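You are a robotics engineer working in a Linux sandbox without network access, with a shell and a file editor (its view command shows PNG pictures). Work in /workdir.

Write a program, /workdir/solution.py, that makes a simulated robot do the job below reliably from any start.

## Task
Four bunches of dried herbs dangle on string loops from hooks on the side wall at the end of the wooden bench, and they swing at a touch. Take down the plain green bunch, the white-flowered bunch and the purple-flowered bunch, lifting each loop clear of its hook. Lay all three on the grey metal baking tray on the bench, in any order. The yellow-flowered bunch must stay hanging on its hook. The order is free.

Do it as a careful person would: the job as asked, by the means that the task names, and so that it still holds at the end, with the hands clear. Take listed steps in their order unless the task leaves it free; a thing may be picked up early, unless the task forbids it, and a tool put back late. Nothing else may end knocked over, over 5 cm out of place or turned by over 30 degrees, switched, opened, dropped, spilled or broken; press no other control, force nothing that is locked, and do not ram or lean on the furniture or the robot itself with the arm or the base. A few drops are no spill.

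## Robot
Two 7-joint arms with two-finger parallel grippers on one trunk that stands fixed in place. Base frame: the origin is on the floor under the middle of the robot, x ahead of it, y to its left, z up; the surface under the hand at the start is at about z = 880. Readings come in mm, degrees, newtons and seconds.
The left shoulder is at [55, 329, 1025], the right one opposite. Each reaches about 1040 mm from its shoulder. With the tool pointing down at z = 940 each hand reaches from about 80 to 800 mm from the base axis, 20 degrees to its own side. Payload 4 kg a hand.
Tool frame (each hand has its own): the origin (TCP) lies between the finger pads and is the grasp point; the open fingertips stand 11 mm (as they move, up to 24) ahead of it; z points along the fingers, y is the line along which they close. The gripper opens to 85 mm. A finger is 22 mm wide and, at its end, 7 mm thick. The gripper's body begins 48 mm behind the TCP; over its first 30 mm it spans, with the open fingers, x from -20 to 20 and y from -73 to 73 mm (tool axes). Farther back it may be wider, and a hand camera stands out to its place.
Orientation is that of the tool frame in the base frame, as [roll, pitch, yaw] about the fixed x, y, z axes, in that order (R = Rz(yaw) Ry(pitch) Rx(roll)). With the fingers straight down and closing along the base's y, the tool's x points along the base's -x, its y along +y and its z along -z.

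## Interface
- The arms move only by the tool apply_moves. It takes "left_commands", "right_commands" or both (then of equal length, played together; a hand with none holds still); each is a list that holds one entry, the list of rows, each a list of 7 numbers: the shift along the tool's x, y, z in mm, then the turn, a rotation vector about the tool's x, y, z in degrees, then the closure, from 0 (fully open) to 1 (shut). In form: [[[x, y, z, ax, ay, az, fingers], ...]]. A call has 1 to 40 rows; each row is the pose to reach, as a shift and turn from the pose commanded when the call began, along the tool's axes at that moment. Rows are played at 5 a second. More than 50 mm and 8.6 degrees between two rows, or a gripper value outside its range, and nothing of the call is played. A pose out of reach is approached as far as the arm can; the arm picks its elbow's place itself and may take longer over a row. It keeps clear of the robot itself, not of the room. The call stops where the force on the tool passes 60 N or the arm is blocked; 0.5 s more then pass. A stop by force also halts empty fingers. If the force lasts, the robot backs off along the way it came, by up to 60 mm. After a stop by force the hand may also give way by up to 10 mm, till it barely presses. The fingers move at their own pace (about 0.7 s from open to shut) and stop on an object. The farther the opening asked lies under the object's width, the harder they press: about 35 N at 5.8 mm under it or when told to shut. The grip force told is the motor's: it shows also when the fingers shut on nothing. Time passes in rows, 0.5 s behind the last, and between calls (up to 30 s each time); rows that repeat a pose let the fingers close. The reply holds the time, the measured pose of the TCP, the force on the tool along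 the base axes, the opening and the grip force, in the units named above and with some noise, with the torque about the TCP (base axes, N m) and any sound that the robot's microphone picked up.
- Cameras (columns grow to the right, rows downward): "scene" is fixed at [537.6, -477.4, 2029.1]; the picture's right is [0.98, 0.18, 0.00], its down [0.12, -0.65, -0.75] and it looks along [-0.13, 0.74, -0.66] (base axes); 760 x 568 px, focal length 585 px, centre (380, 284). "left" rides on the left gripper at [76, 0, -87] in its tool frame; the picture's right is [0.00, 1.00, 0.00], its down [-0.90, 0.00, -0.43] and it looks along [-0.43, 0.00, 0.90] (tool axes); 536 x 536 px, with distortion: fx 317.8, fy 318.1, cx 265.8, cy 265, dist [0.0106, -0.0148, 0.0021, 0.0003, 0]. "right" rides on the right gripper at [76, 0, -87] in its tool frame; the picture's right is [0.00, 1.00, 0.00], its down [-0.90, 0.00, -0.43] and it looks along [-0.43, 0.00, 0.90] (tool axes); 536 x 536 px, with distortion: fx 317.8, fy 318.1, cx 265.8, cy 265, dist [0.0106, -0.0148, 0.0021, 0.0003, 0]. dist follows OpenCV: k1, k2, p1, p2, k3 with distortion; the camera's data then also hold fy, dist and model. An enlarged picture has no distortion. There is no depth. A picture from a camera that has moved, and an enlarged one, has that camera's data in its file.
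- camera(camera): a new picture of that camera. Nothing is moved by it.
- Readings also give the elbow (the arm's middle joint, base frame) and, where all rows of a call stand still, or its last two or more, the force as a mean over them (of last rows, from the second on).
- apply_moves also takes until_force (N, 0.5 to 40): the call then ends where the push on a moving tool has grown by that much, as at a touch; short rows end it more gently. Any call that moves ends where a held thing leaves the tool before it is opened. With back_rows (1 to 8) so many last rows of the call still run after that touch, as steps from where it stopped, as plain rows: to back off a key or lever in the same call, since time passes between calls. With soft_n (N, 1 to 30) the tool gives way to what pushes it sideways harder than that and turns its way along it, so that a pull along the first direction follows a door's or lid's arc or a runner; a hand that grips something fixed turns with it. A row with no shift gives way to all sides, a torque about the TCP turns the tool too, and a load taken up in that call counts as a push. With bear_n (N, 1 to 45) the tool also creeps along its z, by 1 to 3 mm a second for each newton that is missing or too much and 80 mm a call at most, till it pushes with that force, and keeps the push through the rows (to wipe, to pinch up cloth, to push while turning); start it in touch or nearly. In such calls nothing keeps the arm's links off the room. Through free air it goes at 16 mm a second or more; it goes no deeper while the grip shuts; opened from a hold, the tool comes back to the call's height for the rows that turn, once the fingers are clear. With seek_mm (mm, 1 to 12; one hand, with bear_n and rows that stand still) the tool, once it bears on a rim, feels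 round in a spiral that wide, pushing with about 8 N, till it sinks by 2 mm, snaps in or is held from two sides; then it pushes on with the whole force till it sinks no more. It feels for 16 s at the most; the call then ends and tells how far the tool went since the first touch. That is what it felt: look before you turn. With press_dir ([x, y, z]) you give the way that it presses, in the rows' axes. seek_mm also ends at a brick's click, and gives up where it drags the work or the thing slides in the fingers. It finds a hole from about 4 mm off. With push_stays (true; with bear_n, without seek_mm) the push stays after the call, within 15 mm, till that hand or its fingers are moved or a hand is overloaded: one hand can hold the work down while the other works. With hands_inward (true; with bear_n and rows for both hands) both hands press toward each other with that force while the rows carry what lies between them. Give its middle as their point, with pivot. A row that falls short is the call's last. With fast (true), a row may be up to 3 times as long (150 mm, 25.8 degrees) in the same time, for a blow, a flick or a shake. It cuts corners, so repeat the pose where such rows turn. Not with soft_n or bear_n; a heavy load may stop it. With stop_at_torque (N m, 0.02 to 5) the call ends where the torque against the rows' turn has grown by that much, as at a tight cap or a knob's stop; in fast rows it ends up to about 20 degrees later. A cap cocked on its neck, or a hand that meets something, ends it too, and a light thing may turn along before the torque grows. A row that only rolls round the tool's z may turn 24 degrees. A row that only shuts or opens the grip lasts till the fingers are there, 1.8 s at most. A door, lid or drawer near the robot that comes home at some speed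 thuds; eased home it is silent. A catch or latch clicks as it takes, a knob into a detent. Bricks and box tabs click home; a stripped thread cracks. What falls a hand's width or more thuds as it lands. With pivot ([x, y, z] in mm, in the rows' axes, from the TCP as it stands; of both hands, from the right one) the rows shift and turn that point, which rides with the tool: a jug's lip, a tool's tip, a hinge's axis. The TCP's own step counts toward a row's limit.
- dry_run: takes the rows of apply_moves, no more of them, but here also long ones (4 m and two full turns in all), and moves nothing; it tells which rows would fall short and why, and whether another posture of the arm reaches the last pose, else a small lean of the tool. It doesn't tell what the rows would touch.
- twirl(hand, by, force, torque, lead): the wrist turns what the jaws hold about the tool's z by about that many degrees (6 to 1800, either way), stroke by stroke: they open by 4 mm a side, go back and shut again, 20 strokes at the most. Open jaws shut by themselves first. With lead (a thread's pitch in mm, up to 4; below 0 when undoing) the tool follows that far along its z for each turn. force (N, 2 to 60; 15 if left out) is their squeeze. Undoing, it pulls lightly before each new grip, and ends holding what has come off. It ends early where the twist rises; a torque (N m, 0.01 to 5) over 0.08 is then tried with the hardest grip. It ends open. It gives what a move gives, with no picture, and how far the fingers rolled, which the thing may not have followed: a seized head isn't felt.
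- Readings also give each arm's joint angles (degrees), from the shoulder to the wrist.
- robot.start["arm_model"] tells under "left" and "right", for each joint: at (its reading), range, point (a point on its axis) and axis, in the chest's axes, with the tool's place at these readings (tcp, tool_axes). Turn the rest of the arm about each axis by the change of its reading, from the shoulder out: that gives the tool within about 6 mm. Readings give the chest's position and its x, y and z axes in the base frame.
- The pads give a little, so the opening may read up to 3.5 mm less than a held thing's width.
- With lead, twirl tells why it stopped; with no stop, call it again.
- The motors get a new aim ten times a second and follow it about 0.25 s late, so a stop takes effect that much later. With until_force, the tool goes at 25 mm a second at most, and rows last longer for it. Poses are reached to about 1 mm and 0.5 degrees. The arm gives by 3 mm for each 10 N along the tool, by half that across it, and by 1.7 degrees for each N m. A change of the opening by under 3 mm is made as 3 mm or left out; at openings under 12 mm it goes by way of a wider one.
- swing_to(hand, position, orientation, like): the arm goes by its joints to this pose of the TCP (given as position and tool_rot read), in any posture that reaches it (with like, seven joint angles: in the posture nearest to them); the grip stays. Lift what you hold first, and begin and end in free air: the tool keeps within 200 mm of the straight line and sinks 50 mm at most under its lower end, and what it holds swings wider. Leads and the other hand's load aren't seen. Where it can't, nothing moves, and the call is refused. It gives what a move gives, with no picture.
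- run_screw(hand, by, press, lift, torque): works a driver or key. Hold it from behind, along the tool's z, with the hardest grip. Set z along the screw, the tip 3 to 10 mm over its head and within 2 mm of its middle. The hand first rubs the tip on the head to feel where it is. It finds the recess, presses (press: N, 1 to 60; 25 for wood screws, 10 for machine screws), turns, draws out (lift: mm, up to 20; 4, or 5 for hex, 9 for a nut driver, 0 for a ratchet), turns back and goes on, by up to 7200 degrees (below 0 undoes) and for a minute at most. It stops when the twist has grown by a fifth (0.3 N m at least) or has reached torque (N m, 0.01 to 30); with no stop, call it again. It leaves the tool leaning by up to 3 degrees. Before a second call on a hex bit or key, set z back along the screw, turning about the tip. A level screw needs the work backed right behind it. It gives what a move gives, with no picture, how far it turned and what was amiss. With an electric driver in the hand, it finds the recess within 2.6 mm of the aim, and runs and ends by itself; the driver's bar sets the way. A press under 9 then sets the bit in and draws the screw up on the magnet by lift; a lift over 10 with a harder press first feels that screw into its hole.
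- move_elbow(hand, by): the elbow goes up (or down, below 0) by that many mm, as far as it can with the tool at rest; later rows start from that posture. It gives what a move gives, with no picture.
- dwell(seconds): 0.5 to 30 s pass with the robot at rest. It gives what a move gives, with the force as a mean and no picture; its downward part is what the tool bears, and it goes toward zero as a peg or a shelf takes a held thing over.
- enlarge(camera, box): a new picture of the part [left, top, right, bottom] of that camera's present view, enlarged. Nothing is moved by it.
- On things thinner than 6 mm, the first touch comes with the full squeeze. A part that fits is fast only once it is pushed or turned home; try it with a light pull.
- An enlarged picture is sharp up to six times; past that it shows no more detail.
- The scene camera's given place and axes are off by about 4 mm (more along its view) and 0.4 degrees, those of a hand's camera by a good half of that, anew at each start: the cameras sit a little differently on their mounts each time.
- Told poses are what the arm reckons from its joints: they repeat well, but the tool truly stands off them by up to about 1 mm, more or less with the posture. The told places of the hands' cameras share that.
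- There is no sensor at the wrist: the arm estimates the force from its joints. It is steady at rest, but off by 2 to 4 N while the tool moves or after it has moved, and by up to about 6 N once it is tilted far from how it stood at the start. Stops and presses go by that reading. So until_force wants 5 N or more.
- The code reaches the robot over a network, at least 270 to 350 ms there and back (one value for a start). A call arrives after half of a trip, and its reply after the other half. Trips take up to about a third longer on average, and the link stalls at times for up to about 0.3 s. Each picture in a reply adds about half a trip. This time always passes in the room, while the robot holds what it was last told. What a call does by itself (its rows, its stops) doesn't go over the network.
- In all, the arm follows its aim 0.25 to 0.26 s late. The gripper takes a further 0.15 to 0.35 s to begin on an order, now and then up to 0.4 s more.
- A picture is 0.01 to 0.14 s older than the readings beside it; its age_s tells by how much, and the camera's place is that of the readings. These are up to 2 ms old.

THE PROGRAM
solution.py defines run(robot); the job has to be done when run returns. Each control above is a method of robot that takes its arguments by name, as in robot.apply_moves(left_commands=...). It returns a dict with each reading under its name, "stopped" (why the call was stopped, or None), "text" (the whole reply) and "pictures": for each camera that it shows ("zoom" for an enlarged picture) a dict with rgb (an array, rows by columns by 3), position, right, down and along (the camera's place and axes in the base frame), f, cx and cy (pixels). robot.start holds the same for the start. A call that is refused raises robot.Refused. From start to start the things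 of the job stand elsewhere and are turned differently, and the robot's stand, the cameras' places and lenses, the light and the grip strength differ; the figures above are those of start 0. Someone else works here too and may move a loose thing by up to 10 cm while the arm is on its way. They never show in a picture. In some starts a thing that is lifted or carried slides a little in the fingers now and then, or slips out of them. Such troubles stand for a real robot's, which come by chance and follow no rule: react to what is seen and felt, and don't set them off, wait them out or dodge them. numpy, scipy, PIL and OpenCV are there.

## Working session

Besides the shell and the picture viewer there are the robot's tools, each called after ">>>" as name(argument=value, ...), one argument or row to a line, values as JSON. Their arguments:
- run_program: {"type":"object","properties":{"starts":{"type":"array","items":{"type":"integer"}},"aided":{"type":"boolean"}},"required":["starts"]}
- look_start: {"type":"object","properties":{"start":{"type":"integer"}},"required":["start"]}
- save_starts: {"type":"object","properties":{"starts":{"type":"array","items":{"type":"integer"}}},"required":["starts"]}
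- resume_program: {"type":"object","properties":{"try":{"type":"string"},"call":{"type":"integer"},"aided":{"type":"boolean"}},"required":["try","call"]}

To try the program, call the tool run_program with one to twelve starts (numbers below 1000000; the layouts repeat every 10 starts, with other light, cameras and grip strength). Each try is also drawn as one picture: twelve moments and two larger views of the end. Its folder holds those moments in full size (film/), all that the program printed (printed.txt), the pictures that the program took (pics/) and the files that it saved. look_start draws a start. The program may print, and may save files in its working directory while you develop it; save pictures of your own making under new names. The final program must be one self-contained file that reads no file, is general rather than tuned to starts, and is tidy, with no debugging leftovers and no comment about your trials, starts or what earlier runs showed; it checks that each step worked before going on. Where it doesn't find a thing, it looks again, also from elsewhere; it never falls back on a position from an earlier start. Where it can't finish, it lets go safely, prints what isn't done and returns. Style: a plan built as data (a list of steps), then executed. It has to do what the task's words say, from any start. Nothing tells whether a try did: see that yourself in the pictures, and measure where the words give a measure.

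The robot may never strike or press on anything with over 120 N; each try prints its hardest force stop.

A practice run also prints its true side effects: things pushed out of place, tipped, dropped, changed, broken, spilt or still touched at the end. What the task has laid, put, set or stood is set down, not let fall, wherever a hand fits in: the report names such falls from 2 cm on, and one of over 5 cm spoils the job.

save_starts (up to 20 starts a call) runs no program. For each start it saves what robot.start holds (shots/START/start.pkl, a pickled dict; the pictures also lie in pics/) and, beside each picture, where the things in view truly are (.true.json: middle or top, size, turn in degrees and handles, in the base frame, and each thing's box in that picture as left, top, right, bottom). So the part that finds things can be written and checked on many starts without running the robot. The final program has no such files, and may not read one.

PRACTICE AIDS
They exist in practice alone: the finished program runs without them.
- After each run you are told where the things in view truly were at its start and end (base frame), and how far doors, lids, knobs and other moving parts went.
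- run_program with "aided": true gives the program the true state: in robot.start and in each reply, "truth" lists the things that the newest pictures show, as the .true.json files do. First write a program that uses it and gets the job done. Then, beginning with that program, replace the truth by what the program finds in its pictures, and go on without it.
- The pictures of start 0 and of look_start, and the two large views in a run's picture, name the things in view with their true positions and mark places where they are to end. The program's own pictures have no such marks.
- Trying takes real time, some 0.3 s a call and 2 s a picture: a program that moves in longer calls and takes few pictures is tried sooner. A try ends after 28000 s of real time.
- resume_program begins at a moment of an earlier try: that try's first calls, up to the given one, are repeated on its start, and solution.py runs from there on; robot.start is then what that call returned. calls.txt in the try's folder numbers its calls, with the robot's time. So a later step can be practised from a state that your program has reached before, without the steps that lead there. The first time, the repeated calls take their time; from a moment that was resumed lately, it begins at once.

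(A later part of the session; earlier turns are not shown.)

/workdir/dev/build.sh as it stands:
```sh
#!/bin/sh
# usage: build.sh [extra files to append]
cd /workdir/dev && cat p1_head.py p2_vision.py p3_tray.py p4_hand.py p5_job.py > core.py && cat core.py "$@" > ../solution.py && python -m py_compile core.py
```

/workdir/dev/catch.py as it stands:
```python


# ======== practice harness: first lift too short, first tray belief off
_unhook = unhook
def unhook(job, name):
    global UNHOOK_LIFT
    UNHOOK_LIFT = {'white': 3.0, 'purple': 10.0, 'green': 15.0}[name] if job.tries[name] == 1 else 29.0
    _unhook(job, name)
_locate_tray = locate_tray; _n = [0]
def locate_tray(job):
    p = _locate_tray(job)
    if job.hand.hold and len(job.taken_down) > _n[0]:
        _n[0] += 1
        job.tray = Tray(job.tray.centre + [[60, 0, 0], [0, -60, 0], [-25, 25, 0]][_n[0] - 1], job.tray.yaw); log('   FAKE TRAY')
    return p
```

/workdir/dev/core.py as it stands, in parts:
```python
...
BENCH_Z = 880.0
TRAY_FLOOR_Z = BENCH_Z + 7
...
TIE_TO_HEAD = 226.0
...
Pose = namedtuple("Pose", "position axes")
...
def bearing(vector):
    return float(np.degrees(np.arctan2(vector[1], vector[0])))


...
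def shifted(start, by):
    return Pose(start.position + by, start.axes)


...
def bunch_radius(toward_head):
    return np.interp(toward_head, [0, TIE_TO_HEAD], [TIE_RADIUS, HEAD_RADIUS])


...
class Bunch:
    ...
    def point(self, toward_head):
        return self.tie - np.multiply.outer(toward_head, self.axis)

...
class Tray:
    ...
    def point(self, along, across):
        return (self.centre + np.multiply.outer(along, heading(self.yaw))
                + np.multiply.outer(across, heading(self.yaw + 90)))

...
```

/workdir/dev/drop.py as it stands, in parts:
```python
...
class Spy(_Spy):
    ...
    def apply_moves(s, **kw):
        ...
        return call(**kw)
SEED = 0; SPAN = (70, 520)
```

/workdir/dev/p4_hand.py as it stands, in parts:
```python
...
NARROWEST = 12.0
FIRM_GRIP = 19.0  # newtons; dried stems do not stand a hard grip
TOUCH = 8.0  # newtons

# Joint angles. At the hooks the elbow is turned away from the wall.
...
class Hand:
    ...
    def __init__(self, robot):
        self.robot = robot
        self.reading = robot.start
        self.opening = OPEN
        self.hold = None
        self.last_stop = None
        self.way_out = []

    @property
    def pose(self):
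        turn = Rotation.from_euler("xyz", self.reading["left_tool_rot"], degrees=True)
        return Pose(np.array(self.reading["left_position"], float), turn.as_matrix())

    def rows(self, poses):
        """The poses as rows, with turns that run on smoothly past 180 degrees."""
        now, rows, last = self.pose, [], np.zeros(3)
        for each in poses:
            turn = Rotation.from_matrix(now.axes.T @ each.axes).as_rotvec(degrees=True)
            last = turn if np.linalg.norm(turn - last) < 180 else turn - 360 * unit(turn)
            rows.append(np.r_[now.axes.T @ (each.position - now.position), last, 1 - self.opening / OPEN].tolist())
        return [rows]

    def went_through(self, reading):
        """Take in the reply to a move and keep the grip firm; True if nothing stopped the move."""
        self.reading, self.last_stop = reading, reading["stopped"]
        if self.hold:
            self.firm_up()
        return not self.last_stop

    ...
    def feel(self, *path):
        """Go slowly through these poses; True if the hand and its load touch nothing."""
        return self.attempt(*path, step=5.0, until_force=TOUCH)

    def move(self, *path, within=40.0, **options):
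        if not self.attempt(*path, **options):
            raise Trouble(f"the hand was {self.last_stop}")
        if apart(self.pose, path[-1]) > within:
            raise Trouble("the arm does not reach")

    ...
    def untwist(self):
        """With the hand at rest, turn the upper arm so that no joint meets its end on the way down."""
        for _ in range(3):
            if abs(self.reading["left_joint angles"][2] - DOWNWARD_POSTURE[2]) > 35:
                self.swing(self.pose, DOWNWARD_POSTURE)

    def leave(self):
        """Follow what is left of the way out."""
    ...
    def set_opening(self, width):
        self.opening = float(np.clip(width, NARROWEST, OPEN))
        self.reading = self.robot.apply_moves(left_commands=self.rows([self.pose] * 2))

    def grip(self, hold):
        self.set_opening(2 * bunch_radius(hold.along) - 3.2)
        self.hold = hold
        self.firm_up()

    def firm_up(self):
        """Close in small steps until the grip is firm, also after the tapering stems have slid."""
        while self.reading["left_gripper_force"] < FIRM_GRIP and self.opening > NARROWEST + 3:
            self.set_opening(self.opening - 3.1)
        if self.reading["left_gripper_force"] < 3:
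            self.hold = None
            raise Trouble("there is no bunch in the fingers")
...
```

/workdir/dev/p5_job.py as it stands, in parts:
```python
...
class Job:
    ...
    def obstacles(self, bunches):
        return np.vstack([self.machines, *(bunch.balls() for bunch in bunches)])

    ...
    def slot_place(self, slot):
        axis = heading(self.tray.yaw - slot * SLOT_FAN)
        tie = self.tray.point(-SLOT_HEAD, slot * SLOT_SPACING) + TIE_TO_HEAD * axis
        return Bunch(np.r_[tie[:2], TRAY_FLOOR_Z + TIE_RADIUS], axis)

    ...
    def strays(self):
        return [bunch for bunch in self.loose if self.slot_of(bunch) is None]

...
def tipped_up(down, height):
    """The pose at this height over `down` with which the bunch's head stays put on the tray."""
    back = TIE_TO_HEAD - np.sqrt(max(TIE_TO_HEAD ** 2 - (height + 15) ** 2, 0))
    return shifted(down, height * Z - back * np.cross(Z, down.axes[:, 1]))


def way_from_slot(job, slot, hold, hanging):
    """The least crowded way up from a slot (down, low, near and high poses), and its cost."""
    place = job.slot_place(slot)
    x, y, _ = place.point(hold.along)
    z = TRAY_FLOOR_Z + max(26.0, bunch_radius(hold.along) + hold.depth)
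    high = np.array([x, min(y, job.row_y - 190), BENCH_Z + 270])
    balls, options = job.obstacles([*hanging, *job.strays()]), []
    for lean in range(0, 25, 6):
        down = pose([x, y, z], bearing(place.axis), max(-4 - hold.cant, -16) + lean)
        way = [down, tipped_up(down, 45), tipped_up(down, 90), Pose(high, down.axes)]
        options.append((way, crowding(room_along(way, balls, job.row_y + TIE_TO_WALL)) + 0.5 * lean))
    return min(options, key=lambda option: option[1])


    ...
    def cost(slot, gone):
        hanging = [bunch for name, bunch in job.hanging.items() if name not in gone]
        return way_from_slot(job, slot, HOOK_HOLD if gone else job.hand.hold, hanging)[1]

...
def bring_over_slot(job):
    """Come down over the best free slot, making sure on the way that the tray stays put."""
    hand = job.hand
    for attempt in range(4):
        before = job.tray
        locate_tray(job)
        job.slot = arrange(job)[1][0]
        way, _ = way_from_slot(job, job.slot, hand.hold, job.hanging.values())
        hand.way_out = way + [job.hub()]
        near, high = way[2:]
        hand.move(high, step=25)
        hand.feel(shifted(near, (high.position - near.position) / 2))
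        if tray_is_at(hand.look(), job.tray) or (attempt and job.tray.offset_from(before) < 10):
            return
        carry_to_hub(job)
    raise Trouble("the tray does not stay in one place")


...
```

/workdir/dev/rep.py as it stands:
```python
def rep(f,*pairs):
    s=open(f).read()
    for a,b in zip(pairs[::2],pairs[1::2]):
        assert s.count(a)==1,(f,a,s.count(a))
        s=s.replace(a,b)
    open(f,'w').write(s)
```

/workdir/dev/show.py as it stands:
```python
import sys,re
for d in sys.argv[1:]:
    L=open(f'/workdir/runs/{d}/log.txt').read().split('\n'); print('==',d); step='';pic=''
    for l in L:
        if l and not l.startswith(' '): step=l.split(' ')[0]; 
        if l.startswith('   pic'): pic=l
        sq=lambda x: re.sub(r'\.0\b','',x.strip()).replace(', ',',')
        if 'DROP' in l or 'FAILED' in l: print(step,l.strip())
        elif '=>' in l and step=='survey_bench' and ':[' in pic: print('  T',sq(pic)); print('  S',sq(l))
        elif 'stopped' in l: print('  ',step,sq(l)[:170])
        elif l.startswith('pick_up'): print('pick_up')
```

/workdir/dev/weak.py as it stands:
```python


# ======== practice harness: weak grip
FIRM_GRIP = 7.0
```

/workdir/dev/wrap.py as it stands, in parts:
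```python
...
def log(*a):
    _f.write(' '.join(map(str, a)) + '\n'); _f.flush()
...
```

```bash
cd /workdir && cat > dev/lay.sh <<'EOF'
awk '/^(bring|pick_up)/{p=1} /^(take_hold|survey|check_laid|withdraw)/{p=0} p' /workdir/runs/$1/log.txt | sed 's/ q \[[-0-9, ]*\] \[[-0-9, ]*\]//; s/, /,/g; s/stopped in row [0-9]* (left hand)://; s/apply [0-9.]*//; s/ \[[0-9.,]*\] [-0-9.]*$//' | grep -v -e "=>" -e " 0\.[0-9] $" | cut -c1-110
EOF
sh dev/lay.sh 012_start17 | head -22; echo; sh dev/lay.sh 012_start4 | head -70
```

```text
bring_over_slot ()
    [340,446,1230] F [1,1,0] w 23.2 20.7 
   pic 5 yarrow:[340,444,1229]/89/52
    [318,492,1150] F [2,0,-1] w 22.8 20.2 
    [319,507,1077] F [0,0,-1] w 22.8 19.1 
   pic 6 yarrow:[320,501,1080]/94/40
lay_down ()
    [319,536,966] F [0,0,1] w 22.4 17.2 
    [318,547,913] F [1,0,0] w 22.4 16.2 
bring_over_slot ()
    [340,447,1230] F [0,-1,-1] w 23.2 20.4 
   pic 9 yarrow:[320,542,900]/101/98 oregano:[340,445,1228]/88/50
   swing 128.7 [340,447,1230] F [0,1,-1] w 23.2 20.5 
    [374,491,1150] F [0,0,0] w 22.8 20.1 
    [377,509,1076] F [1,-1,0] w 22.4 18.3 
   pic 10 yarrow:[318,542,900]/95/98 oregano:[379,503,1079]/103/40
lay_down ()
    [377,541,968] F [1,-1,0] w 21.6 13.7 
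    [375,552,913] F [2,0,0] w 21.6 11.5 
bring_over_slot ()
    [340,447,1231] F [0,0,-1] w 22.8 18.1 
   pic 13 mint:[340,440,1231]/86/23 yarrow:[318,542,900]/95/98 oregano:[376,551,900]/108/98

bring_over_slot ()
    [339,474,1230] F [0,0,0] w 22.0 15.4 
   pic 6 yarrow:[339,467,1221]/86/23
   swing 73.0 [339,474,1230] F [0,-1,1] w 22.0 15.5 
    [298,484,1150] F [0,-1,0] w 20.9 5.5 
    [298,484,1150] F [-1,0,0] w 20.0 17.9 
    [298,524,1077] F [0,0,0] w 20.0 17.4 
   pic 7 yarrow:[297,513,1070]/87/44
lay_down ()
    [298,544,1036] F [0,0,0] w 8.5 0.0  the held thing left the tool; the comma
    [297,544,1036] F [0,0,0] w 12.8 0.1  heard: thud
   FAILED
pick_up (Bunch(tie=array([296.89010823,516.91153927,912.83819796]),axis=array([ 0.05223429, 0.99668955,-0.0623
   dry every row is in reach
   pic 15 yarrow:[296,514,910]/88/99
    [296,514,920] F [0,0,1] w 23.2 3.7 
    [296,514,920] F [0,0,1] w 22.3 13.2 
    [296,506,1019] F [0,-2,0] w 22.3 14.0 
carry_to_hub ()
    [339,474,1230] F [0,-1,0] w 22.3 13.2 
bring_over_slot ()
    [341,474,1230] F [0,-1,1] w 22.3 13.6 
   pic 16 yarrow:[340,475,1220]/90/93
    [298,484,1150] F [0,0,0] w 22.3 13.3 
    [297,522,1077] F [-1,0,1] w 22.3 12.8 
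   pic 17 yarrow:[297,522,1067]/88/99
lay_down ()
    [298,573,972] F [0,0,0] w 22.3 13.1 
    [298,585,916] F [0,-1,4] w 22.0 14.0 
bring_over_slot ()
    [340,474,1229] F [0,-1,1] w 23.6 7.6 
   pic 21 yarrow:[298,584,907]/88/95 oregano:[340,468,1227]/88/22
   swing 255.4 [340,475,1229] F [0,0,0] w 23.6 7.9 
    [355,484,1150] F [0,-1,0] w 22.0 0.1  the held thing left the tool; the comman heard: thud
   FAILED
pick_up (Bunch(tie=array([352.74467349,652.74738152,906.39379813]),axis=array([-0.12137017, 0.98848071,-0.0904
   dry every row is in reach
   pic 30 yarrow:[300,584,907]/87/95 oregano:[353,647,905]/98/96
    [359,641,919] F [-1,-2,1] w 24.5 8.9 
    [384,586,1000] F [0,-1,-1] w 24.5 8.1 
carry_to_hub ()
    [341,474,1229] F [0,0,0] w 23.2 4.5 
    [341,473,1229] F [0,0,0] w 22.3 13.8 
bring_over_slot ()
    [340,474,1229] F [0,0,0] w 22.3 14.8 
   pic 31 yarrow:[294,581,907]/82/95 oregano:[339,467,1224]/90/26
    [355,484,1151] F [0,-1,0] w 22.3 13.3 
    [356,502,1118] F [0,-1,0] w 22.3 14.0  the force on the tool changed by as muc
   pic 32 yarrow:[294,581,907]/82/95 oregano:[356,498,1110]/90/0
lay_down ()
    [369,420,1142] F [0,-1,1] w 22.3 14.0 
    [370,426,1118] F [-1,0,3] w 22.3 13.7  the force on the tool changed by as much
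   FAILED
carry_to_hub ()
    [339,474,1228] F [0,0,0] w 22.3 13.6 
bring_over_slot ()
    [340,475,1230] F [0,0,0] w 22.3 13.3 
   pic 33 yarrow:[294,581,907]/82/95 oregano:[340,467,1225]/90/26
    [243,484,1164] F [0,5,32] w 24.5 20.5 
    [243,489,1161] F [0,0,10] w 25.2 28.4  the force on the tool changed by as much
   pic 34 yarrow:[280,577,906]/84/95 oregano:[238,483,1172]/114/17
lay_down ()
    [205,363,1183] F [0,0,1] w 25.2 23.1 
    [216,425,1116] F [-1,0,0] w 24.8 21.1 
    [231,523,1059] F [0,-1,0] w 24.5 20.7 
    [239,578,962] F [0,-1,1] w 24.5 19.9 
    [242,586,930] F [0,-1,1] w 24.5 19.3 
bring_over_slot ()
    [340,474,1230] F [0,0,0] w 23.6 8.2 
   pic 41 mint:[340,468,1223]/88/20 yarrow:[291,589,907]/95/95 oregano:[242,596,908]/84/95
```

```bash
cd /workdir && for d in runs/012_* runs/010_start1[39]; do echo -n "$d "; awk '/^take_hold/{printf " | ";p=1} /^unhook/{p=0} p&&/^   apply/{for(i=1;i<=NF;i++) if($i=="w" && $(i+1)<40){printf "%s/%s ",$(i+1),$(i+2)}}' $d/log.txt; echo; done; grep -h -A7 "^bring" runs/010_*/log.txt | awk '/^bring/{n=0} /apply/&&n==0{for(i=1;i<=NF;i++) if($i=="w") f=$(i+2)} /pic/{n++; for(i=1;i<=NF;i++) if($i~/^10[678][0-9]\]/){split($i,a,"/"); printf "%d:%s ", f,a[3]}}' | tr ' ' '\n' | sort -n | tr '\n' ' '
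```

```text
runs/012_start17  | 24.4/7.0  | 24.4/6.8 23.7/20.6  | 24.4/7.6 
runs/012_start4  | 24.8/11.0  | 25.2/12.4  | 24.8/10.5 
runs/010_start13  | 23.9/16.5 23.9/26.4  | 23.9/16.6 23.6/26.7  | 23.9/16.9 23.6/26.2 
runs/010_start19  | 26.4/14.6 26.1/21.1  | 25.7/13.2 25.1/21.3  | 26.1/13.2 25.7/21.2 
17:64 17:68 18:41 18:80 18:85 19:41 19:43 19:44 19:59 19:61 20:88 21:42 21:50 21:82 21:86 21:89 22:87 22:91 22:91 23:92 23:92 23:92 24:92 24:93 25:92 25:93 25:93 25:93 26:93 26:93 
```

```bash
cd /workdir/dev && python - <<'EOF'
from rep import rep
rep('p4_hand.py','''FIRM_GRIP = 19.0  # newtons; dried stems do not stand a hard grip
TOUCH = 8.0  # newtons
''','''
# Newtons. The tie stands a firm grip; the dried stems stand only a light one.
FIRM_GRIP = 21.0
LIGHT_GRIP = 15.0
TOUCH = 8.0
''',
'''        self.reading = self.robot.apply_moves(left_commands=self.rows([self.pose] * 2))
''','''        for _ in range(3):
            self.reading = self.robot.apply_moves(left_commands=self.rows([self.pose] * 2))
            if not self.reading["stopped"]:
                break
''',
'''        self.set_opening(2 * bunch_radius(hold.along) - 3.2)
        self.hold = hold
        self.firm_up()

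    def firm_up(self):
        """Close in small steps until the grip is firm, also after the tapering stems have slid."""
        while self.reading["left_gripper_force"] < FIRM_GRIP and self.opening > NARROWEST + 3:
            self.set_opening(self.opening - 3.1)
        if self.reading["left_gripper_force"] < 3:
''','''        self.set_opening(2 * bunch_radius(hold.along) + 1.3)
        self.hold = hold
        self.firm_up(FIRM_GRIP if hold.along < 10 else LIGHT_GRIP)

    def firm_up(self, force):
        """Close in small steps up to this force; the tapering stems come loose when they slide."""
        while self.squeeze < force and self.opening > NARROWEST + 3:
            self.set_opening(self.opening - (4.5 if self.squeeze < 9 else 3.1))
        if self.squeeze < 3:
''',
'''            self.firm_up()
        return not''','''            self.firm_up(LIGHT_GRIP)
        return not''',
'''    def rows(self, poses):
''','''    @property
    def squeeze(self):
        return self.reading["left_gripper_force"]

    def rows(self, poses):
''')
rep('p5_job.py',
'''    """The least crowded way up from a slot (down, low, near and high poses), and its cost."""
    place = job.slot_place(slot)
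    x, y, _ = place.point(hold.along)
    z = TRAY_FLOOR_Z + max(26.0, bunch_radius(hold.along) + hold.depth)
    high = np.array([x, min(y, job.row_y - 190), BENCH_Z + 270])
    balls, options = job.obstacles([*hanging, *job.strays()]), []
    for lean in range(0, 25, 6):
        down = pose([x, y, z], bearing(place.axis), max(-4 - hold.cant, -16) + lean)
        way = [down, tipped_up(down, 45), tipped_up(down, 90), Pose(high, down.axes)]
''','''    """The least crowded way up from a slot (down, low, near, high and top poses), and its cost.

    The hand leans away from what hangs only low down, where a drooping head has already landed.
    """
    place = job.slot_place(slot)
    spot = np.r_[place.point(hold.along)[:2], TRAY_FLOOR_Z + max(26.0, bunch_radius(hold.along) + hold.depth)]
    facing, raised = bearing(place.axis), max(-4 - hold.cant, -16)
    x, y, _ = spot - 30 * place.axis
    above = [pose([x, min(y, job.row_y - 185), BENCH_Z + height], facing, raised) for height in (200, 335)]
    balls, options = job.obstacles([*hanging, *job.strays()]), []
    for lean in range(0, 25, 6):
        down = pose(spot, facing, raised + lean)
        way = [down, tipped_up(down, 45), tipped_up(down, 90), *above]
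''',
'''        near, high = way[2:]
        hand.move(high, step=25)
        hand.feel(shifted(near, (high.position - near.position) / 2))
''','''        high, top = way[3:]
        hand.move(top, step=25)
        hand.feel(high)
''')
EOF
sed -i 's/FIRM_GRIP = 7.0/FIRM_GRIP = LIGHT_GRIP = 9.0/' weak.py; ./build.sh wrap.py weak.py
```

```text
(no output)
```

>>> run_program(
  starts=[4],
  aided=true,
)

```text
start 4: the program ran to its end; ended at 260 s after 101 calls; force stops 0; side effects: none; picture: runs/013_start4/film.png
truly, at the start (base frame, mm): dried mint bunch middle [140.0, 680.0, 1295.0], turned 0.0 degrees; baking tray middle [296.0, 510.0, 889.0], turned 88.0 degrees; dried yarrow bunch middle [270.0, 680.0, 1295.0], turned 0.0 degrees; dried oregano bunch middle [400.0, 680.0, 1295.0], turned 0.0 degrees; dried tansy bunch middle [530.0, 680.0, 1295.0], turned 0.0 degrees; pitter plunger middle [350.0, -490.0, 1045.0], slid to -0.0 (shut 0.0, open 36.0); jar steriliser lid middle [568.0, -200.0, 1104.0], turned to -0.0 degrees (shut 0.0, open 92.0); cherry middle [292.0, -368.0, 894.0], turned 86.0 degrees; cherry pitter middle [357.0, -490.0, 942.0], turned -90.0 degrees; cherry middle [278.0, -352.0, 894.0], turned 176.0 degrees; cherry middle [279.0, -384.0, 894.0], turned -6.0 degrees; cherry middle [266.0, -369.0, 894.0], turned -103.0 degrees; cherry saucer middle [280.0, -370.0, 888.0], turned -90.0 degrees; jar steriliser switch middle [424.0, -172.0, 914.0], turned to -12.0 degrees (shut -12.0, open 12.0); washed jar middle [280.0, -150.0, 939.0], turned -90.0 degrees; jar steriliser middle [571.0, -200.0, 985.0], turned -90.0 degrees
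truly, at the end (base frame, mm): dried mint bunch middle [236.0, 495.0, 909.0], turned -8.0 degrees; baking tray middle [291.0, 492.0, 889.0], turned 89.0 degrees; dried yarrow bunch middle [301.0, 498.0, 909.0], turned -1.0 degrees; dried oregano bunch middle [360.0, 501.0, 909.0], turned 9.0 degrees; dried tansy bunch middle [530.0, 680.0, 1295.0], turned 0.0 degrees; pitter plunger middle [350.0, -490.0, 1045.0], slid to -0.0 (shut 0.0, open 36.0); jar steriliser lid middle [568.0, -200.0, 1104.0], turned to -0.0 degrees (shut 0.0, open 92.0); cherry middle [292.0, -368.0, 894.0], turned 86.0 degrees; cherry pitter middle [357.0, -490.0, 942.0], turned -90.0 degrees; cherry middle [278.0, -352.0, 894.0], turned 176.0 degrees; cherry middle [279.0, -384.0, 894.0], turned -6.0 degrees; cherry middle [266.0, -369.0, 894.0], turned -103.0 degrees; cherry saucer middle [280.0, -370.0, 888.0], turned -90.0 degrees; jar steriliser switch middle [424.0, -172.0, 914.0], turned to -12.0 degrees (shut -12.0, open 12.0); washed jar middle [280.0, -150.0, 939.0], turned -90.0 degrees; seamer lever middle [620.0, 546.0, 1218.0], turned to -0.0 degrees (shut 0.0, open 85.0)
truly, parts that move: pitter plunger slides from 0 (shut) to 36 (open) mm: -0 at the start, -0 to -0 on the way, -0 at the end; jar steriliser lid turns from 0 (shut) to 92 (open) degrees: -0 at the start, -0 to -0 on the way, -0 at the end; jar steriliser switch turns from -12 (shut) to 12 (open) degrees: -12 at the start, -12 to -12 on the way, -12 at the end; seamer lever turns from 0 (shut) to 85 (open) degrees: -0 at the start, -0 to -0 on the way, -0 at the end; seamer ram slides from 0 (shut) to 40 (open) mm: 0 at the start, 0 to 0 on the way, 0 at the end
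Done: three bunches lie on the tray and the yellow one still hangs.
```

```bash
cd /workdir && sh dev/lay.sh 013_start4 | head -50
```

```text
bring_over_slot ()
    [340,473,1231] F [0,0,0] w 22.9 21.4 
   pic 6 yarrow:[339,467,1225]/88/21
   swing 65.4 [340,474,1231] F [0,0,0] w 22.9 21.4 
    [297,488,1215] F [0,-1,1] w 22.9 21.2 
    [297,489,1099] F [0,-1,0] w 22.9 21.0 
    [297,490,1083] F [0,-2,0] w 22.9 19.6  the force on the tool changed by as much
   pic 7 yarrow:[296,483,1079]/88/41
lay_down ()
    [295,491,1108] F [0,-1,0] w 22.9 20.3 
    [296,549,1022] F [0,0,-1] w 22.3 18.6 
    [298,586,922] F [1,0,1] w 22.3 18.3 
    [298,588,913] F [1,-1,2] w 22.3 17.6 
bring_over_slot ()
    [341,473,1230] F [-1,0,0] w 24.5 10.7 
   pic 10 yarrow:[300,585,900]/93/98 oregano:[341,471,1225]/89/32
   swing 134.7 [342,473,1230] F [-1,0,0] w 24.5 10.8 
    [357,490,1216] F [0,0,0] w 24.5 10.7 
    [358,488,1098] F [-1,1,0] w 23.9 10.2 
    [357,490,1082] F [-1,3,4] w 23.9 9.1 
   pic 11 yarrow:[316,584,900]/84/98 oregano:[358,484,1078]/96/41
lay_down ()
    [356,560,988] F [0,-1,0] w 23.9 8.3 
    [356,560,988] F [0,-1,0] w 23.2 21.3 
    [355,580,914] F [-1,-3,3] w 23.2 20.3 
bring_over_slot ()
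    [340,474,1230] F [0,0,0] w 23.6 21.8 
   pic 14 mint:[340,469,1225]/90/20 yarrow:[306,577,900]/86/98 oregano:[355,576,900]/100/98
    [240,488,1216] F [-1,-1,1] w 20.0 10.7 
    [240,490,1098] F [0,0,0] w 19.6 10.5 
    [241,490,1082] F [0,1,4] w 19.6 8.7 
    [241,490,1082] F [0,2,4] w 19.3 22.5 
   pic 15 mint:[238,478,1081]/79/45 yarrow:[306,577,900]/86/98 oregano:[355,576,900]/100/98
lay_down ()
    [242,557,987] F [0,0,0] w 18.7 20.7 
    [246,580,913] F [-1,-2,0] w 17.6 21.1 
```

```bash
cd /workdir/dev && python - <<'EOF'
from rep import rep
rep('p5_job.py','for height in (200, 335)]','for height in (225, 335)]',
'''    """The pose at this height over `down` with which the bunch's head stays put on the tray."""
    back = TIE_TO_HEAD - np.sqrt(max(TIE_TO_HEAD ** 2 - (height + 15) ** 2, 0))
    return shifted(down, height * Z - back * np.cross(Z, down.axes[:, 1]))
''','''    """The pose at this height over `down` that leaves a drooping head just short of its place."""
    reach = np.sqrt(max(TIE_TO_HEAD ** 2 - (height + 15) ** 2, 0))
    return shifted(down, height * Z - max(TIE_TO_HEAD - reach - 12, 0) * np.cross(Z, down.axes[:, 1]))
''')
EOF
sed -i 's/^SEED = 0/SEED = 1/' drop.py; ./build.sh wrap.py drop.py
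```

```text
(no output)
```

>>> run_program(
  starts=[1,3,6,7],
  aided=true,
)

```text
start 1: the program ran to its end; ended at 672 s after 220 calls; force stops 0; side effects: oregano bunch on the floor; yarrow bunch on the floor; yarrow bunch was dropped, not set down; oregano bunch was dropped, not set down; mint bunch was dropped, not set down; picture: runs/014_start1/film.png
truly, at the start (base frame, mm): dried mint bunch middle [190.0, 680.0, 1295.0], turned 0.0 degrees; baking tray middle [361.0, 325.0, 889.0], turned 98.0 degrees; dried yarrow bunch middle [320.0, 680.0, 1295.0], turned 0.0 degrees; dried oregano bunch middle [450.0, 680.0, 1295.0], turned 0.0 degrees; dried tansy bunch middle [580.0, 680.0, 1295.0], turned 0.0 degrees; pitter plunger middle [400.0, -490.0, 1045.0], slid to -0.0 (shut 0.0, open 36.0); cherry middle [342.0, -368.0, 894.0], turned 86.0 degrees; cherry middle [328.0, -352.0, 894.0], turned 176.0 degrees; cherry middle [329.0, -384.0, 894.0], turned -6.0 degrees; cherry middle [316.0, -369.0, 894.0], turned -103.0 degrees; cherry saucer middle [330.0, -370.0, 888.0], turned -90.0 degrees; cherry pitter middle [407.0, -490.0, 942.0], turned -90.0 degrees; washed jar middle [330.0, -150.0, 939.0], turned -90.0 degrees; jar steriliser lid middle [618.0, -200.0, 1104.0], turned to -0.0 degrees (shut 0.0, open 92.0); jar steriliser switch middle [474.0, -172.0, 914.0], turned to -12.0 degrees (shut -12.0, open 12.0); seamer ram middle [640.0, 531.0, 1060.0], slid to 0.0 (shut 0.0, open 40.0)
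truly, at the end (base frame, mm): dried mint bunch middle [348.0, 339.0, 914.0], turned 6.0 degrees; baking tray middle [361.0, 325.0, 889.0], turned 98.0 degrees; dried yarrow bunch middle [21.0, 286.0, 25.0], turned 77.0 degrees; dried oregano bunch middle [-7.0, 403.0, 25.0], turned 116.0 degrees; dried tansy bunch middle [580.0, 680.0, 1295.0], turned 0.0 degrees; pitter plunger middle [400.0, -490.0, 1045.0], slid to -0.0 (shut 0.0, open 36.0); cherry middle [342.0, -368.0, 894.0], turned 86.0 degrees; cherry middle [328.0, -352.0, 894.0], turned 176.0 degrees; cherry middle [329.0, -384.0, 894.0], turned -6.0 degrees; cherry middle [316.0, -369.0, 894.0], turned -103.0 degrees; cherry saucer middle [330.0, -370.0, 888.0], turned -90.0 degrees; cherry pitter middle [407.0, -490.0, 942.0], turned -90.0 degrees; washed jar middle [330.0, -150.0, 939.0], turned -90.0 degrees; jar steriliser lid middle [618.0, -200.0, 1104.0], turned to -0.0 degrees (shut 0.0, open 92.0); jar steriliser switch middle [474.0, -172.0, 914.0], turned to -12.0 degrees (shut -12.0, open 12.0); jar steriliser middle [621.0, -200.0, 985.0], turned -90.0 degrees
truly, parts that move: pitter plunger slides from 0 (shut) to 36 (open) mm: -0 at the start, -0 to -0 on the way, -0 at the end; jar steriliser lid turns from 0 (shut) to 92 (open) degrees: -0 at the start, -0 to -0 on the way, -0 at the end; jar steriliser switch turns from -12 (shut) to 12 (open) degrees: -12 at the start, -12 to -12 on the way, -12 at the end; seamer ram slides from 0 (shut) to 40 (open) mm: 0 at the start, 0 to 0 on the way, 0 at the end; seamer lever turns from 0 (shut) to 85 (open) degrees: -0 at the start, -0 to -0 on the way, -0 at the end; capper ram slides from 0 (shut) to 35 (open) mm: 0 at the start, 0 to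 0 on the way, 0 at the end
carry_to_hub: there is no bunch in the fingers
carry_to_hub: there is no bunch in the fingers
carry_to_hub: there is no bunch in the fingers
Not done: only 1 of 3 bunches are seen on the tray

start 3: the program ran to its end; ended at 702 s after 233 calls; force stops 0; side effects: yarrow bunch on the floor; oregano bunch was dropped, not set down; mint bunch was dropped, not set down; picture: runs/014_start3/film.png
truly, at the start (base frame, mm): dried mint bunch middle [190.0, 680.0, 1295.0], turned 0.0 degrees; baking tray middle [410.0, 219.0, 889.0], turned 61.0 degrees; dried yarrow bunch middle [320.0, 680.0, 1295.0], turned 0.0 degrees; dried oregano bunch middle [450.0, 680.0, 1295.0], turned 0.0 degrees; dried tansy bunch middle [580.0, 680.0, 1295.0], turned 0.0 degrees; pitter plunger middle [400.0, -490.0, 1045.0], slid to -0.0 (shut 0.0, open 36.0); cherry middle [342.0, -368.0, 894.0], turned 86.0 degrees; cherry middle [328.0, -352.0, 894.0], turned 176.0 degrees; cherry middle [329.0, -384.0, 894.0], turned -6.0 degrees; cherry middle [316.0, -369.0, 894.0], turned -103.0 degrees; cherry saucer middle [330.0, -370.0, 888.0], turned -90.0 degrees; cherry pitter middle [407.0, -490.0, 942.0], turned -90.0 degrees; washed jar middle [330.0, -150.0, 939.0], turned -90.0 degrees; jar steriliser lid middle [618.0, -200.0, 1104.0], turned to -0.0 degrees (shut 0.0, open 92.0); jar steriliser switch middle [474.0, -172.0, 914.0], turned to -12.0 degrees (shut -12.0, open 12.0); jar steriliser middle [621.0, -200.0, 985.0], turned -90.0 degrees
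truly, at the end (base frame, mm): dried mint bunch middle [412.0, 227.0, 909.0], turned 149.0 degrees; baking tray middle [411.0, 221.0, 889.0], turned 61.0 degrees; dried yarrow bunch middle [27.0, 487.0, 25.0], turned -83.0 degrees; dried oregano bunch middle [293.0, 130.0, 917.0], turned -18.0 degrees; dried tansy bunch middle [580.0, 680.0, 1295.0], turned 0.0 degrees; pitter plunger middle [400.0, -490.0, 1045.0], slid to -0.0 (shut 0.0, open 36.0); cherry middle [342.0, -368.0, 894.0], turned 86.0 degrees; cherry middle [328.0, -352.0, 894.0], turned 176.0 degrees; cherry middle [329.0, -384.0, 894.0], turned -6.0 degrees; cherry middle [316.0, -369.0, 894.0], turned -103.0 degrees; cherry saucer middle [330.0, -370.0, 888.0], turned -90.0 degrees; cherry pitter middle [407.0, -490.0, 942.0], turned -90.0 degrees; washed jar middle [330.0, -150.0, 939.0], turned -90.0 degrees; jar steriliser lid middle [618.0, -200.0, 1104.0], turned to -0.0 degrees (shut 0.0, open 92.0); jar steriliser switch middle [474.0, -172.0, 914.0], turned to -12.0 degrees (shut -12.0, open 12.0); capper ram middle [700.0, 130.0, 1154.0], slid to 0.0 (shut 0.0, open 35.0)
truly, parts that move: pitter plunger slides from 0 (shut) to 36 (open) mm: -0 at the start, -0 to -0 on the way, -0 at the end; jar steriliser lid turns from 0 (shut) to 92 (open) degrees: -0 at the start, -0 to -0 on the way, -0 at the end; jar steriliser switch turns from -12 (shut) to 12 (open) degrees: -12 at the start, -12 to -12 on the way, -12 at the end; seamer lever turns from 0 (shut) to 85 (open) degrees: -0 at the start, -0 to -0 on the way, -0 at the end; capper ram slides from 0 (shut) to 35 (open) mm: 0 at the start, 0 to 0 on the way, 0 at the end; seamer ram slides from 0 (shut) to 40 (open) mm: 0 at the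 start, 0 to 0 on the way, 0 at the end
unhook: there is no bunch in the fingers
carry_to_hub: there is no bunch in the fingers
carry_to_hub: there is no bunch in the fingers
Not done: only 1 of 3 bunches are seen on the tray

start 6: the program ran to its end; ended at 676 s after 242 calls; force stops 0; side effects: yarrow bunch was dropped, not set down; oregano bunch was dropped, not set down; mint bunch was dropped, not set down; picture: runs/014_start6/film.png
truly, at the start (base frame, mm): dried mint bunch middle [240.0, 780.0, 1295.0], turned 0.0 degrees; baking tray middle [382.0, 330.0, 889.0], turned -90.0 degrees; dried yarrow bunch middle [370.0, 780.0, 1295.0], turned 0.0 degrees; dried oregano bunch middle [500.0, 780.0, 1295.0], turned 0.0 degrees; dried tansy bunch middle [630.0, 780.0, 1295.0], turned 0.0 degrees; pitter plunger middle [450.0, -390.0, 1045.0], slid to -0.0 (shut 0.0, open 36.0); cherry pitter middle [457.0, -390.0, 942.0], turned -90.0 degrees; cherry middle [379.0, -284.0, 894.0], turned -6.0 degrees; cherry middle [366.0, -269.0, 894.0], turned -103.0 degrees; cherry middle [392.0, -268.0, 894.0], turned 86.0 degrees; cherry middle [378.0, -252.0, 894.0], turned 176.0 degrees; cherry saucer middle [380.0, -270.0, 888.0], turned -90.0 degrees; washed jar middle [380.0, -50.0, 939.0], turned -90.0 degrees; jar steriliser switch middle [524.0, -72.0, 914.0], turned to -12.0 degrees (shut -12.0, open 12.0); jar steriliser lid middle [668.0, -100.0, 1104.0], turned to -0.0 degrees (shut 0.0, open 92.0); jar steriliser middle [671.0, -100.0, 985.0], turned -90.0 degrees
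truly, at the end (base frame, mm): dried mint bunch middle [319.0, 335.0, 910.0], turned 175.0 degrees; baking tray middle [382.0, 330.0, 889.0], turned -90.0 degrees; dried yarrow bunch middle [377.0, 334.0, 909.0], turned -178.0 degrees; dried oregano bunch middle [445.0, 333.0, 909.0], turned 7.0 degrees; dried tansy bunch middle [630.0, 780.0, 1295.0], turned 0.0 degrees; pitter plunger middle [450.0, -390.0, 1045.0], slid to -0.0 (shut 0.0, open 36.0); cherry pitter middle [457.0, -390.0, 942.0], turned -90.0 degrees; cherry middle [379.0, -284.0, 894.0], turned -6.0 degrees; cherry middle [366.0, -269.0, 894.0], turned -103.0 degrees; cherry middle [392.0, -268.0, 894.0], turned 86.0 degrees; cherry middle [378.0, -252.0, 894.0], turned 176.0 degrees; cherry saucer middle [380.0, -270.0, 888.0], turned -90.0 degrees; seamer lever middle [652.0, 494.0, 1218.0], turned to -0.0 degrees (shut 0.0, open 85.0); seamer ram middle [622.0, 534.0, 1060.0], slid to 0.0 (shut 0.0, open 40.0); washed jar middle [380.0, -50.0, 939.0], turned -90.0 degrees; jar steriliser switch middle [524.0, -72.0, 914.0], turned to -12.0 degrees (shut -12.0, open 12.0)
truly, parts that move: pitter plunger slides from 0 (shut) to 36 (open) mm: -0 at the start, -0 to -0 on the way, -0 at the end; jar steriliser switch turns from -12 (shut) to 12 (open) degrees: -12 at the start, -12 to -12 on the way, -12 at the end; jar steriliser lid turns from 0 (shut) to 92 (open) degrees: -0 at the start, -0 to -0 on the way, -0 at the end; seamer lever turns from 0 (shut) to 85 (open) degrees: -0 at the start, -0 to -0 on the way, -0 at the end; seamer ram slides from 0 (shut) to 40 (open) mm: 0 at the start, 0 to 0 on the way, 0 at the end; seamer crank turns from 0 (shut) to 360 (open) degrees: -0 at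 the start, -0 to -0 on the way, -0 at the end; capper ram slides from 0 (shut) to 35 (open) mm: 0 at the start, 0 to 0 on the way, 0 at the end; capper lever turns from 0 (shut) to 85 (open) degrees: -0 at the start, -0 to -0 on the way, -0 at the end
carry_to_hub: there is no bunch in the fingers
carry_to_hub: there is no bunch in the fingers
carry_to_hub: there is no bunch in the fingers
lay_down: the hand does not get down to the tray
Done: three bunches lie on the tray and the yellow one still hangs.

start 7: the program ran to its end; ended at 747 s after 271 calls; force stops 0; side effects: mint bunch was dropped, not set down; yarrow bunch was dropped, not set down; oregano bunch was dropped, not set down; picture: runs/014_start7/film.png
truly, at the start (base frame, mm): dried mint bunch middle [140.0, 680.0, 1295.0], turned 0.0 degrees; baking tray middle [328.0, 467.0, 889.0], turned -84.0 degrees; dried yarrow bunch middle [270.0, 680.0, 1295.0], turned 0.0 degrees; dried oregano bunch middle [400.0, 680.0, 1295.0], turned 0.0 degrees; dried tansy bunch middle [530.0, 680.0, 1295.0], turned 0.0 degrees; pitter plunger middle [350.0, -490.0, 1045.0], slid to -0.0 (shut 0.0, open 36.0); jar steriliser lid middle [568.0, -200.0, 1104.0], turned to -0.0 degrees (shut 0.0, open 92.0); cherry middle [292.0, -368.0, 894.0], turned 86.0 degrees; cherry pitter middle [357.0, -490.0, 942.0], turned -90.0 degrees; cherry middle [278.0, -352.0, 894.0], turned 176.0 degrees; cherry middle [279.0, -384.0, 894.0], turned -6.0 degrees; cherry middle [266.0, -369.0, 894.0], turned -103.0 degrees; cherry saucer middle [280.0, -370.0, 888.0], turned -90.0 degrees; jar steriliser switch middle [424.0, -172.0, 914.0], turned to -12.0 degrees (shut -12.0, open 12.0); washed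 jar middle [280.0, -150.0, 939.0], turned -90.0 degrees; jar steriliser middle [571.0, -200.0, 985.0], turned -90.0 degrees
truly, at the end (base frame, mm): dried mint bunch middle [332.0, 470.0, 913.0], turned -159.0 degrees; baking tray middle [328.0, 468.0, 889.0], turned -84.0 degrees; dried yarrow bunch middle [244.0, 454.0, 913.0], turned 28.0 degrees; dried oregano bunch middle [419.0, 479.0, 909.0], turned 8.0 degrees; dried tansy bunch middle [530.0, 680.0, 1295.0], turned 0.0 degrees; pitter plunger middle [350.0, -490.0, 1045.0], slid to -0.0 (shut 0.0, open 36.0); jar steriliser lid middle [568.0, -200.0, 1104.0], turned to -0.0 degrees (shut 0.0, open 92.0); cherry middle [292.0, -368.0, 894.0], turned 86.0 degrees; cherry middle [278.0, -352.0, 894.0], turned 176.0 degrees; cherry pitter middle [357.0, -490.0, 942.0], turned -90.0 degrees; cherry middle [279.0, -384.0, 894.0], turned -6.0 degrees; cherry middle [266.0, -369.0, 894.0], turned -103.0 degrees; cherry saucer middle [280.0, -370.0, 888.0], turned -90.0 degrees; jar steriliser switch middle [424.0, -172.0, 914.0], turned to -12.0 degrees (shut -12.0, open 12.0); seamer lever middle [620.0, 512.0, 1218.0], turned to -0.0 degrees (shut 0.0, open 85.0); washed jar middle [280.0, -150.0, 939.0], turned -90.0 degrees
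truly, parts that move: pitter plunger slides from 0 (shut) to 36 (open) mm: -0 at the start, -0 to -0 on the way, -0 at the end; jar steriliser lid turns from 0 (shut) to 92 (open) degrees: -0 at the start, -0 to -0 on the way, -0 at the end; jar steriliser switch turns from -12 (shut) to 12 (open) degrees: -12 at the start, -12 to -12 on the way, -12 at the end; seamer lever turns from 0 (shut) to 85 (open) degrees: -0 at the start, -0 to -0 on the way, -0 at the end; capper ram slides from 0 (shut) to 35 (open) mm: 0 at the start, 0 to 0 on the way, 0 at the end; capper lever turns from 0 (shut) to 85 (open) degrees: -0 at the start, -0 to -0 on the way, -0 at the end; seamer ram slides from 0 (shut) to 40 (open) mm: 0 at the start, 0 to 0 on the way, 0 at the end
bring_over_slot: there is no bunch in the fingers
unhook: there is no bunch in the fingers
pick_up: the hand was stopped in row 5 (left hand): the arm was blocked (upper arm on something outside); the commanded pose is now the measured one
withdraw: the hand was stopped in row 3 (left hand): the arm was blocked (upper arm on something outside); the commanded pose is now the measured one
withdraw: the hand was stopped in row 3 (left hand): the arm was blocked; the commanded pose is now the measured one
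withdraw: the hand was stopped in row 2 (left hand): the arm was blocked (upper arm on something outside); the commanded pose is now the measured one
carry_to_hub: there is no bunch in the fingers
check_laid: a bunch is not seen in its place on the tray
Done: three bunches lie on the tray and the yellow one still hangs.
```

```bash
cd /workdir/dev && python show.py 014_start1 014_start3 014_start6 014_start7 | cut -c1-200
```

```text
== 014_start1
   take_hold apply 36.5 [320,675,1360] F [-3,0,-2] w 29.6 0 q [-79,-10,-58,109,86,66,-105] [37,247,1437] stopped in row 2 (left hand): the held thing left the tool; the comman
   take_hold apply 38.1 [320,675,1360] F [-3,0,-2] w 27.5 6.1 q [-79,-10,-58,109,86,66,-105] [37,247,1437] stopped in row 2 (left hand): the held thing left the tool; the comman
carry_to_hub DROP
carry_to_hub FAILED
  T pic 19 yarrow:[-48,311,16]/160/98 [361,325] 98
  S => [359. 321.] 98 slot 0 [] cpu 30.5
carry_to_hub DROP
carry_to_hub FAILED
  T pic 35 yarrow:[-49,298,16]/170/98 oregano:[55,437,16]/29/98 [361,325] 98
  S => [360. 321.] 98 slot 0 [] cpu 32.4
   take_hold apply 323.6 [190,674,1361] F [-5,0,-3] w 27.5 4.1 q [-41,-25,-12,122,88,60,-98] [-83,213,1402] stopped in row 2 (left hand): the held thing left the tool; the comman
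carry_to_hub DROP
carry_to_hub FAILED
  T pic 51 mint:[390,355,1110]/0/0 yarrow:[-49,298,16]/170/98 oregano:[55,437,16]/29/98 [361,325] 98
  S => [360. 320.] 98 slot 0 [([388,353,1099],[0,0,1],None)] cpu 73.4
pick_up
   lay_down apply 540.7 [349,396,922] F [-2,3,3] w 29.6 25.7 q [-3,12,30,122,-25,56,-49] [156,342,1434] stopped in row 16 (left hand): the force on the tool changed by as muc
  T pic 68 mint:[343,410,908]/94/95 yarrow:[-49,298,16]/170/98 oregano:[55,437,16]/29/98 [361,325] 98
  S => [360. 321.] 98 slot 0 [([342,409,910],[-0.09,0.99,-0.07],0)] cpu 65.7
== 014_start3
   unhook apply 55 [367,575,1353] F [-2,2,0] w 13.6 0.2 q [-98,-13,-93,104,78,81,-104] [63,225,1433] stopped in row 5 (left hand): the held thing left the tool; the comman heard: t
unhook FAILED
  T pic 22 yarrow:[-43,475,16]/-170/98 [410,219] 61
  S => [408. 221.] 61 slot 0 [] cpu 30.8
carry_to_hub DROP
carry_to_hub FAILED
  T pic 41 yarrow:[-43,475,16]/-170/98 oregano:[296,44,913]/-115/93 [410,219] 61
  S => [409. 221.] 61 slot 0 [] cpu 45.4
carry_to_hub DROP
carry_to_hub FAILED
  T pic 60 mint:[396,642,894]/133/99 yarrow:[-43,475,16]/-170/98 oregano:[296,44,913]/-115/93 [410,219] 61
  S => [409. 221.] 61 slot 0 [([392,646,898],[-0.68,0.73,-0.13],None)] cpu 73.9
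pick_up
   lay_down apply 583.5 [446,287,920] F [-1,0,0] w 21.2 25.3 q [9,19,-15,114,33,50,-108] [196,312,1423] stopped in row 16 (left hand): the force on the tool changed by as muc
  T pic 77 mint:[446,289,900]/61/98 yarrow:[-43,475,16]/-170/98 oregano:[272,61,913]/-107/93 [411,221] 61
  S => [410. 223.] 61 slot 0 [([447,292,904],[0.48,0.87,-0.1],0)] cpu 57.8
== 014_start6
carry_to_hub DROP
carry_to_hub FAILED
  T pic 11 yarrow:[279,277,909]/-108/96 [382,330] -90
  S => [380. 330.] 90 slot 0 [([275,273,915],[-0.36,-0.93,-0.05],None)] cpu 10.8
pick_up
  T pic 16 yarrow:[381,404,900]/91/98 [382,330] -90
  S => [379. 330.] 90 slot 0 [([378,406,899],[-0.04,1,-0],0)] cpu 4.6
carry_to_hub DROP
carry_to_hub FAILED
  T pic 24 yarrow:[357,407,900]/98/98 oregano:[542,742,896]/70/98 [382,330] -90
  S => [379. 330.] 90 slot 0 [([354,409,907],[-0.14,0.99,-0.09],0),([543,749,891],[0.32,0.93,-0.16],None)] cpu 18.9
pick_up
  T pic 29 yarrow:[356,407,900]/97/98 oregano:[438,405,900]/96/98 [382,330] -90
  S => [379. 330.] 90 slot -1 [([353,409,899],[-0.14,0.99,-0],0),([436,407,899],[-0.14,0.99,0.01],-1)] cpu 4.9
carry_to_hub DROP
carry_to_hub FAILED
  T pic 45 mint:[533,313,912]/-58/96 yarrow:[356,407,900]/97/98 oregano:[434,405,900]/97/98 [382,330] -90
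  S => [380. 330.] 90 slot -1 [([353,410,903],[-0.12,0.99,-0.1],0),([532,310,914],[0.51,-0.86,-0.06],None)] cpu 65.6
pick_up
   lay_down apply 604.9 [438,405,940] F [0,0,0] w 22.4 19.4 q [127,-26,121,108,30,61,-115] [182,465,1403] stopped in row 13 (left hand): the force on the tool changed by as muc
lay_down FAILED
  T pic 54 mint:[329,405,901]/82/97 yarrow:[371,405,899]/95/98 oregano:[432,403,900]/101/98 [382,330] -90
  S => [379. 330.] 90 slot 1 [([326,407,899],[0.1,0.99,0.01],1),([430,405,899],[-0.2,0.98,0],-1),([369,407,899],[-0.08,1,0],0)] cpu 4.7
== 014_start7
bring_over_slot DROP
bring_over_slot FAILED
  T pic 13 yarrow:[326,475,903]/90/101 [328,467] -84
  S => [328. 467.] 96 slot 0 [([328,478,909],[0.03,1,-0.08],None)] cpu 16.3
pick_up
  T pic 18 yarrow:[319,544,900]/99/98 [328,467] -84
  S => [328. 467.] 96 slot 0 [([320,547,899],[-0.14,0.99,-0],0)] cpu 3.8
unhook DROP
unhook FAILED
  T pic 29 yarrow:[320,542,898]/98/99 oregano:[188,546,930]/-162/88 [328,468] -84
  S => [329. 467.] 96 slot 0 [([322,545,903],[-0.14,0.98,-0.1],0),([185,544,932],[-0.96,-0.29,0.02],None)] cpu 19.9
pick_up
   pick_up apply 321.3 [201,548,1045] F [1,-1,0] w 85.3 0.2 q [53,-29,71,109,29,91,172] [-52,498,1393] stopped in row 5 (left hand): the arm was blocked (upper arm on someth
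pick_up FAILED
   withdraw apply 323.5 [214,524,1060] F [0,-1,1] w 85.3 0.1 q [53,-29,66,109,26,92,168] [-53,497,1392] stopped in row 3 (left hand): the arm was blocked (upper arm on someth
withdraw FAILED
   withdraw apply 324.9 [224,508,1071] F [0,0,0] w 85.3 0 q [56,-31,62,107,26,95,164] [-52,514,1386] stopped in row 3 (left hand): the arm was blocked; the commanded pose
withdraw FAILED
   withdraw apply 327.2 [222,506,1078] F [0,-2,0] w 85.3 0.1 q [53,-29,62,107,24,95,164] [-51,496,1394] stopped in row 2 (left hand): the arm was blocked (upper arm on someth
withdraw FAILED
  T pic 39 yarrow:[320,542,898]/98/99 oregano:[188,546,930]/-162/88 [328,468] -84
  S => [329. 468.] 96 slot 0 [([322,544,904],[-0.14,0.99,-0.1],0),([184,546,931],[-0.97,-0.24,0.02],None)] cpu 21.3
pick_up
  T pic 44 yarrow:[322,542,900]/100/98 oregano:[380,548,900]/106/98 [328,468] -84
  S => [328. 467.] 96 slot -1 [([323,545,899],[-0.14,0.99,-0],0),([380,550,899],[-0.29,0.96,-0.01],-1)] cpu 4.8
carry_to_hub DROP
carry_to_hub FAILED
  T pic 55 mint:[147,617,915]/173/92 yarrow:[241,518,906]/112/96 oregano:[413,550,900]/95/98 [328,468] -84
  S => [328. 468.] 96 slot -1 [([413,552,905],[-0.1,0.99,-0.1],None),([241,521,910],[-0.36,0.93,-0.08],None),([141,618,915],[-0.98,0.17,-0.05],None)] cpu 19.3
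pick_up
check_laid FAILED
  T pic 69 mint:[321,540,907]/99/95 yarrow:[224,523,907]/106/95 oregano:[413,550,900]/95/98 [328,468] -84
  S => [328. 467.] 96 slot 0 [([413,552,906],[-0.1,0.99,-0.09],None),([224,527,909],[-0.26,0.96,-0.08],None),([322,543,911],[-0.16,0.99,-0.07],0)] cpu 19.2
```

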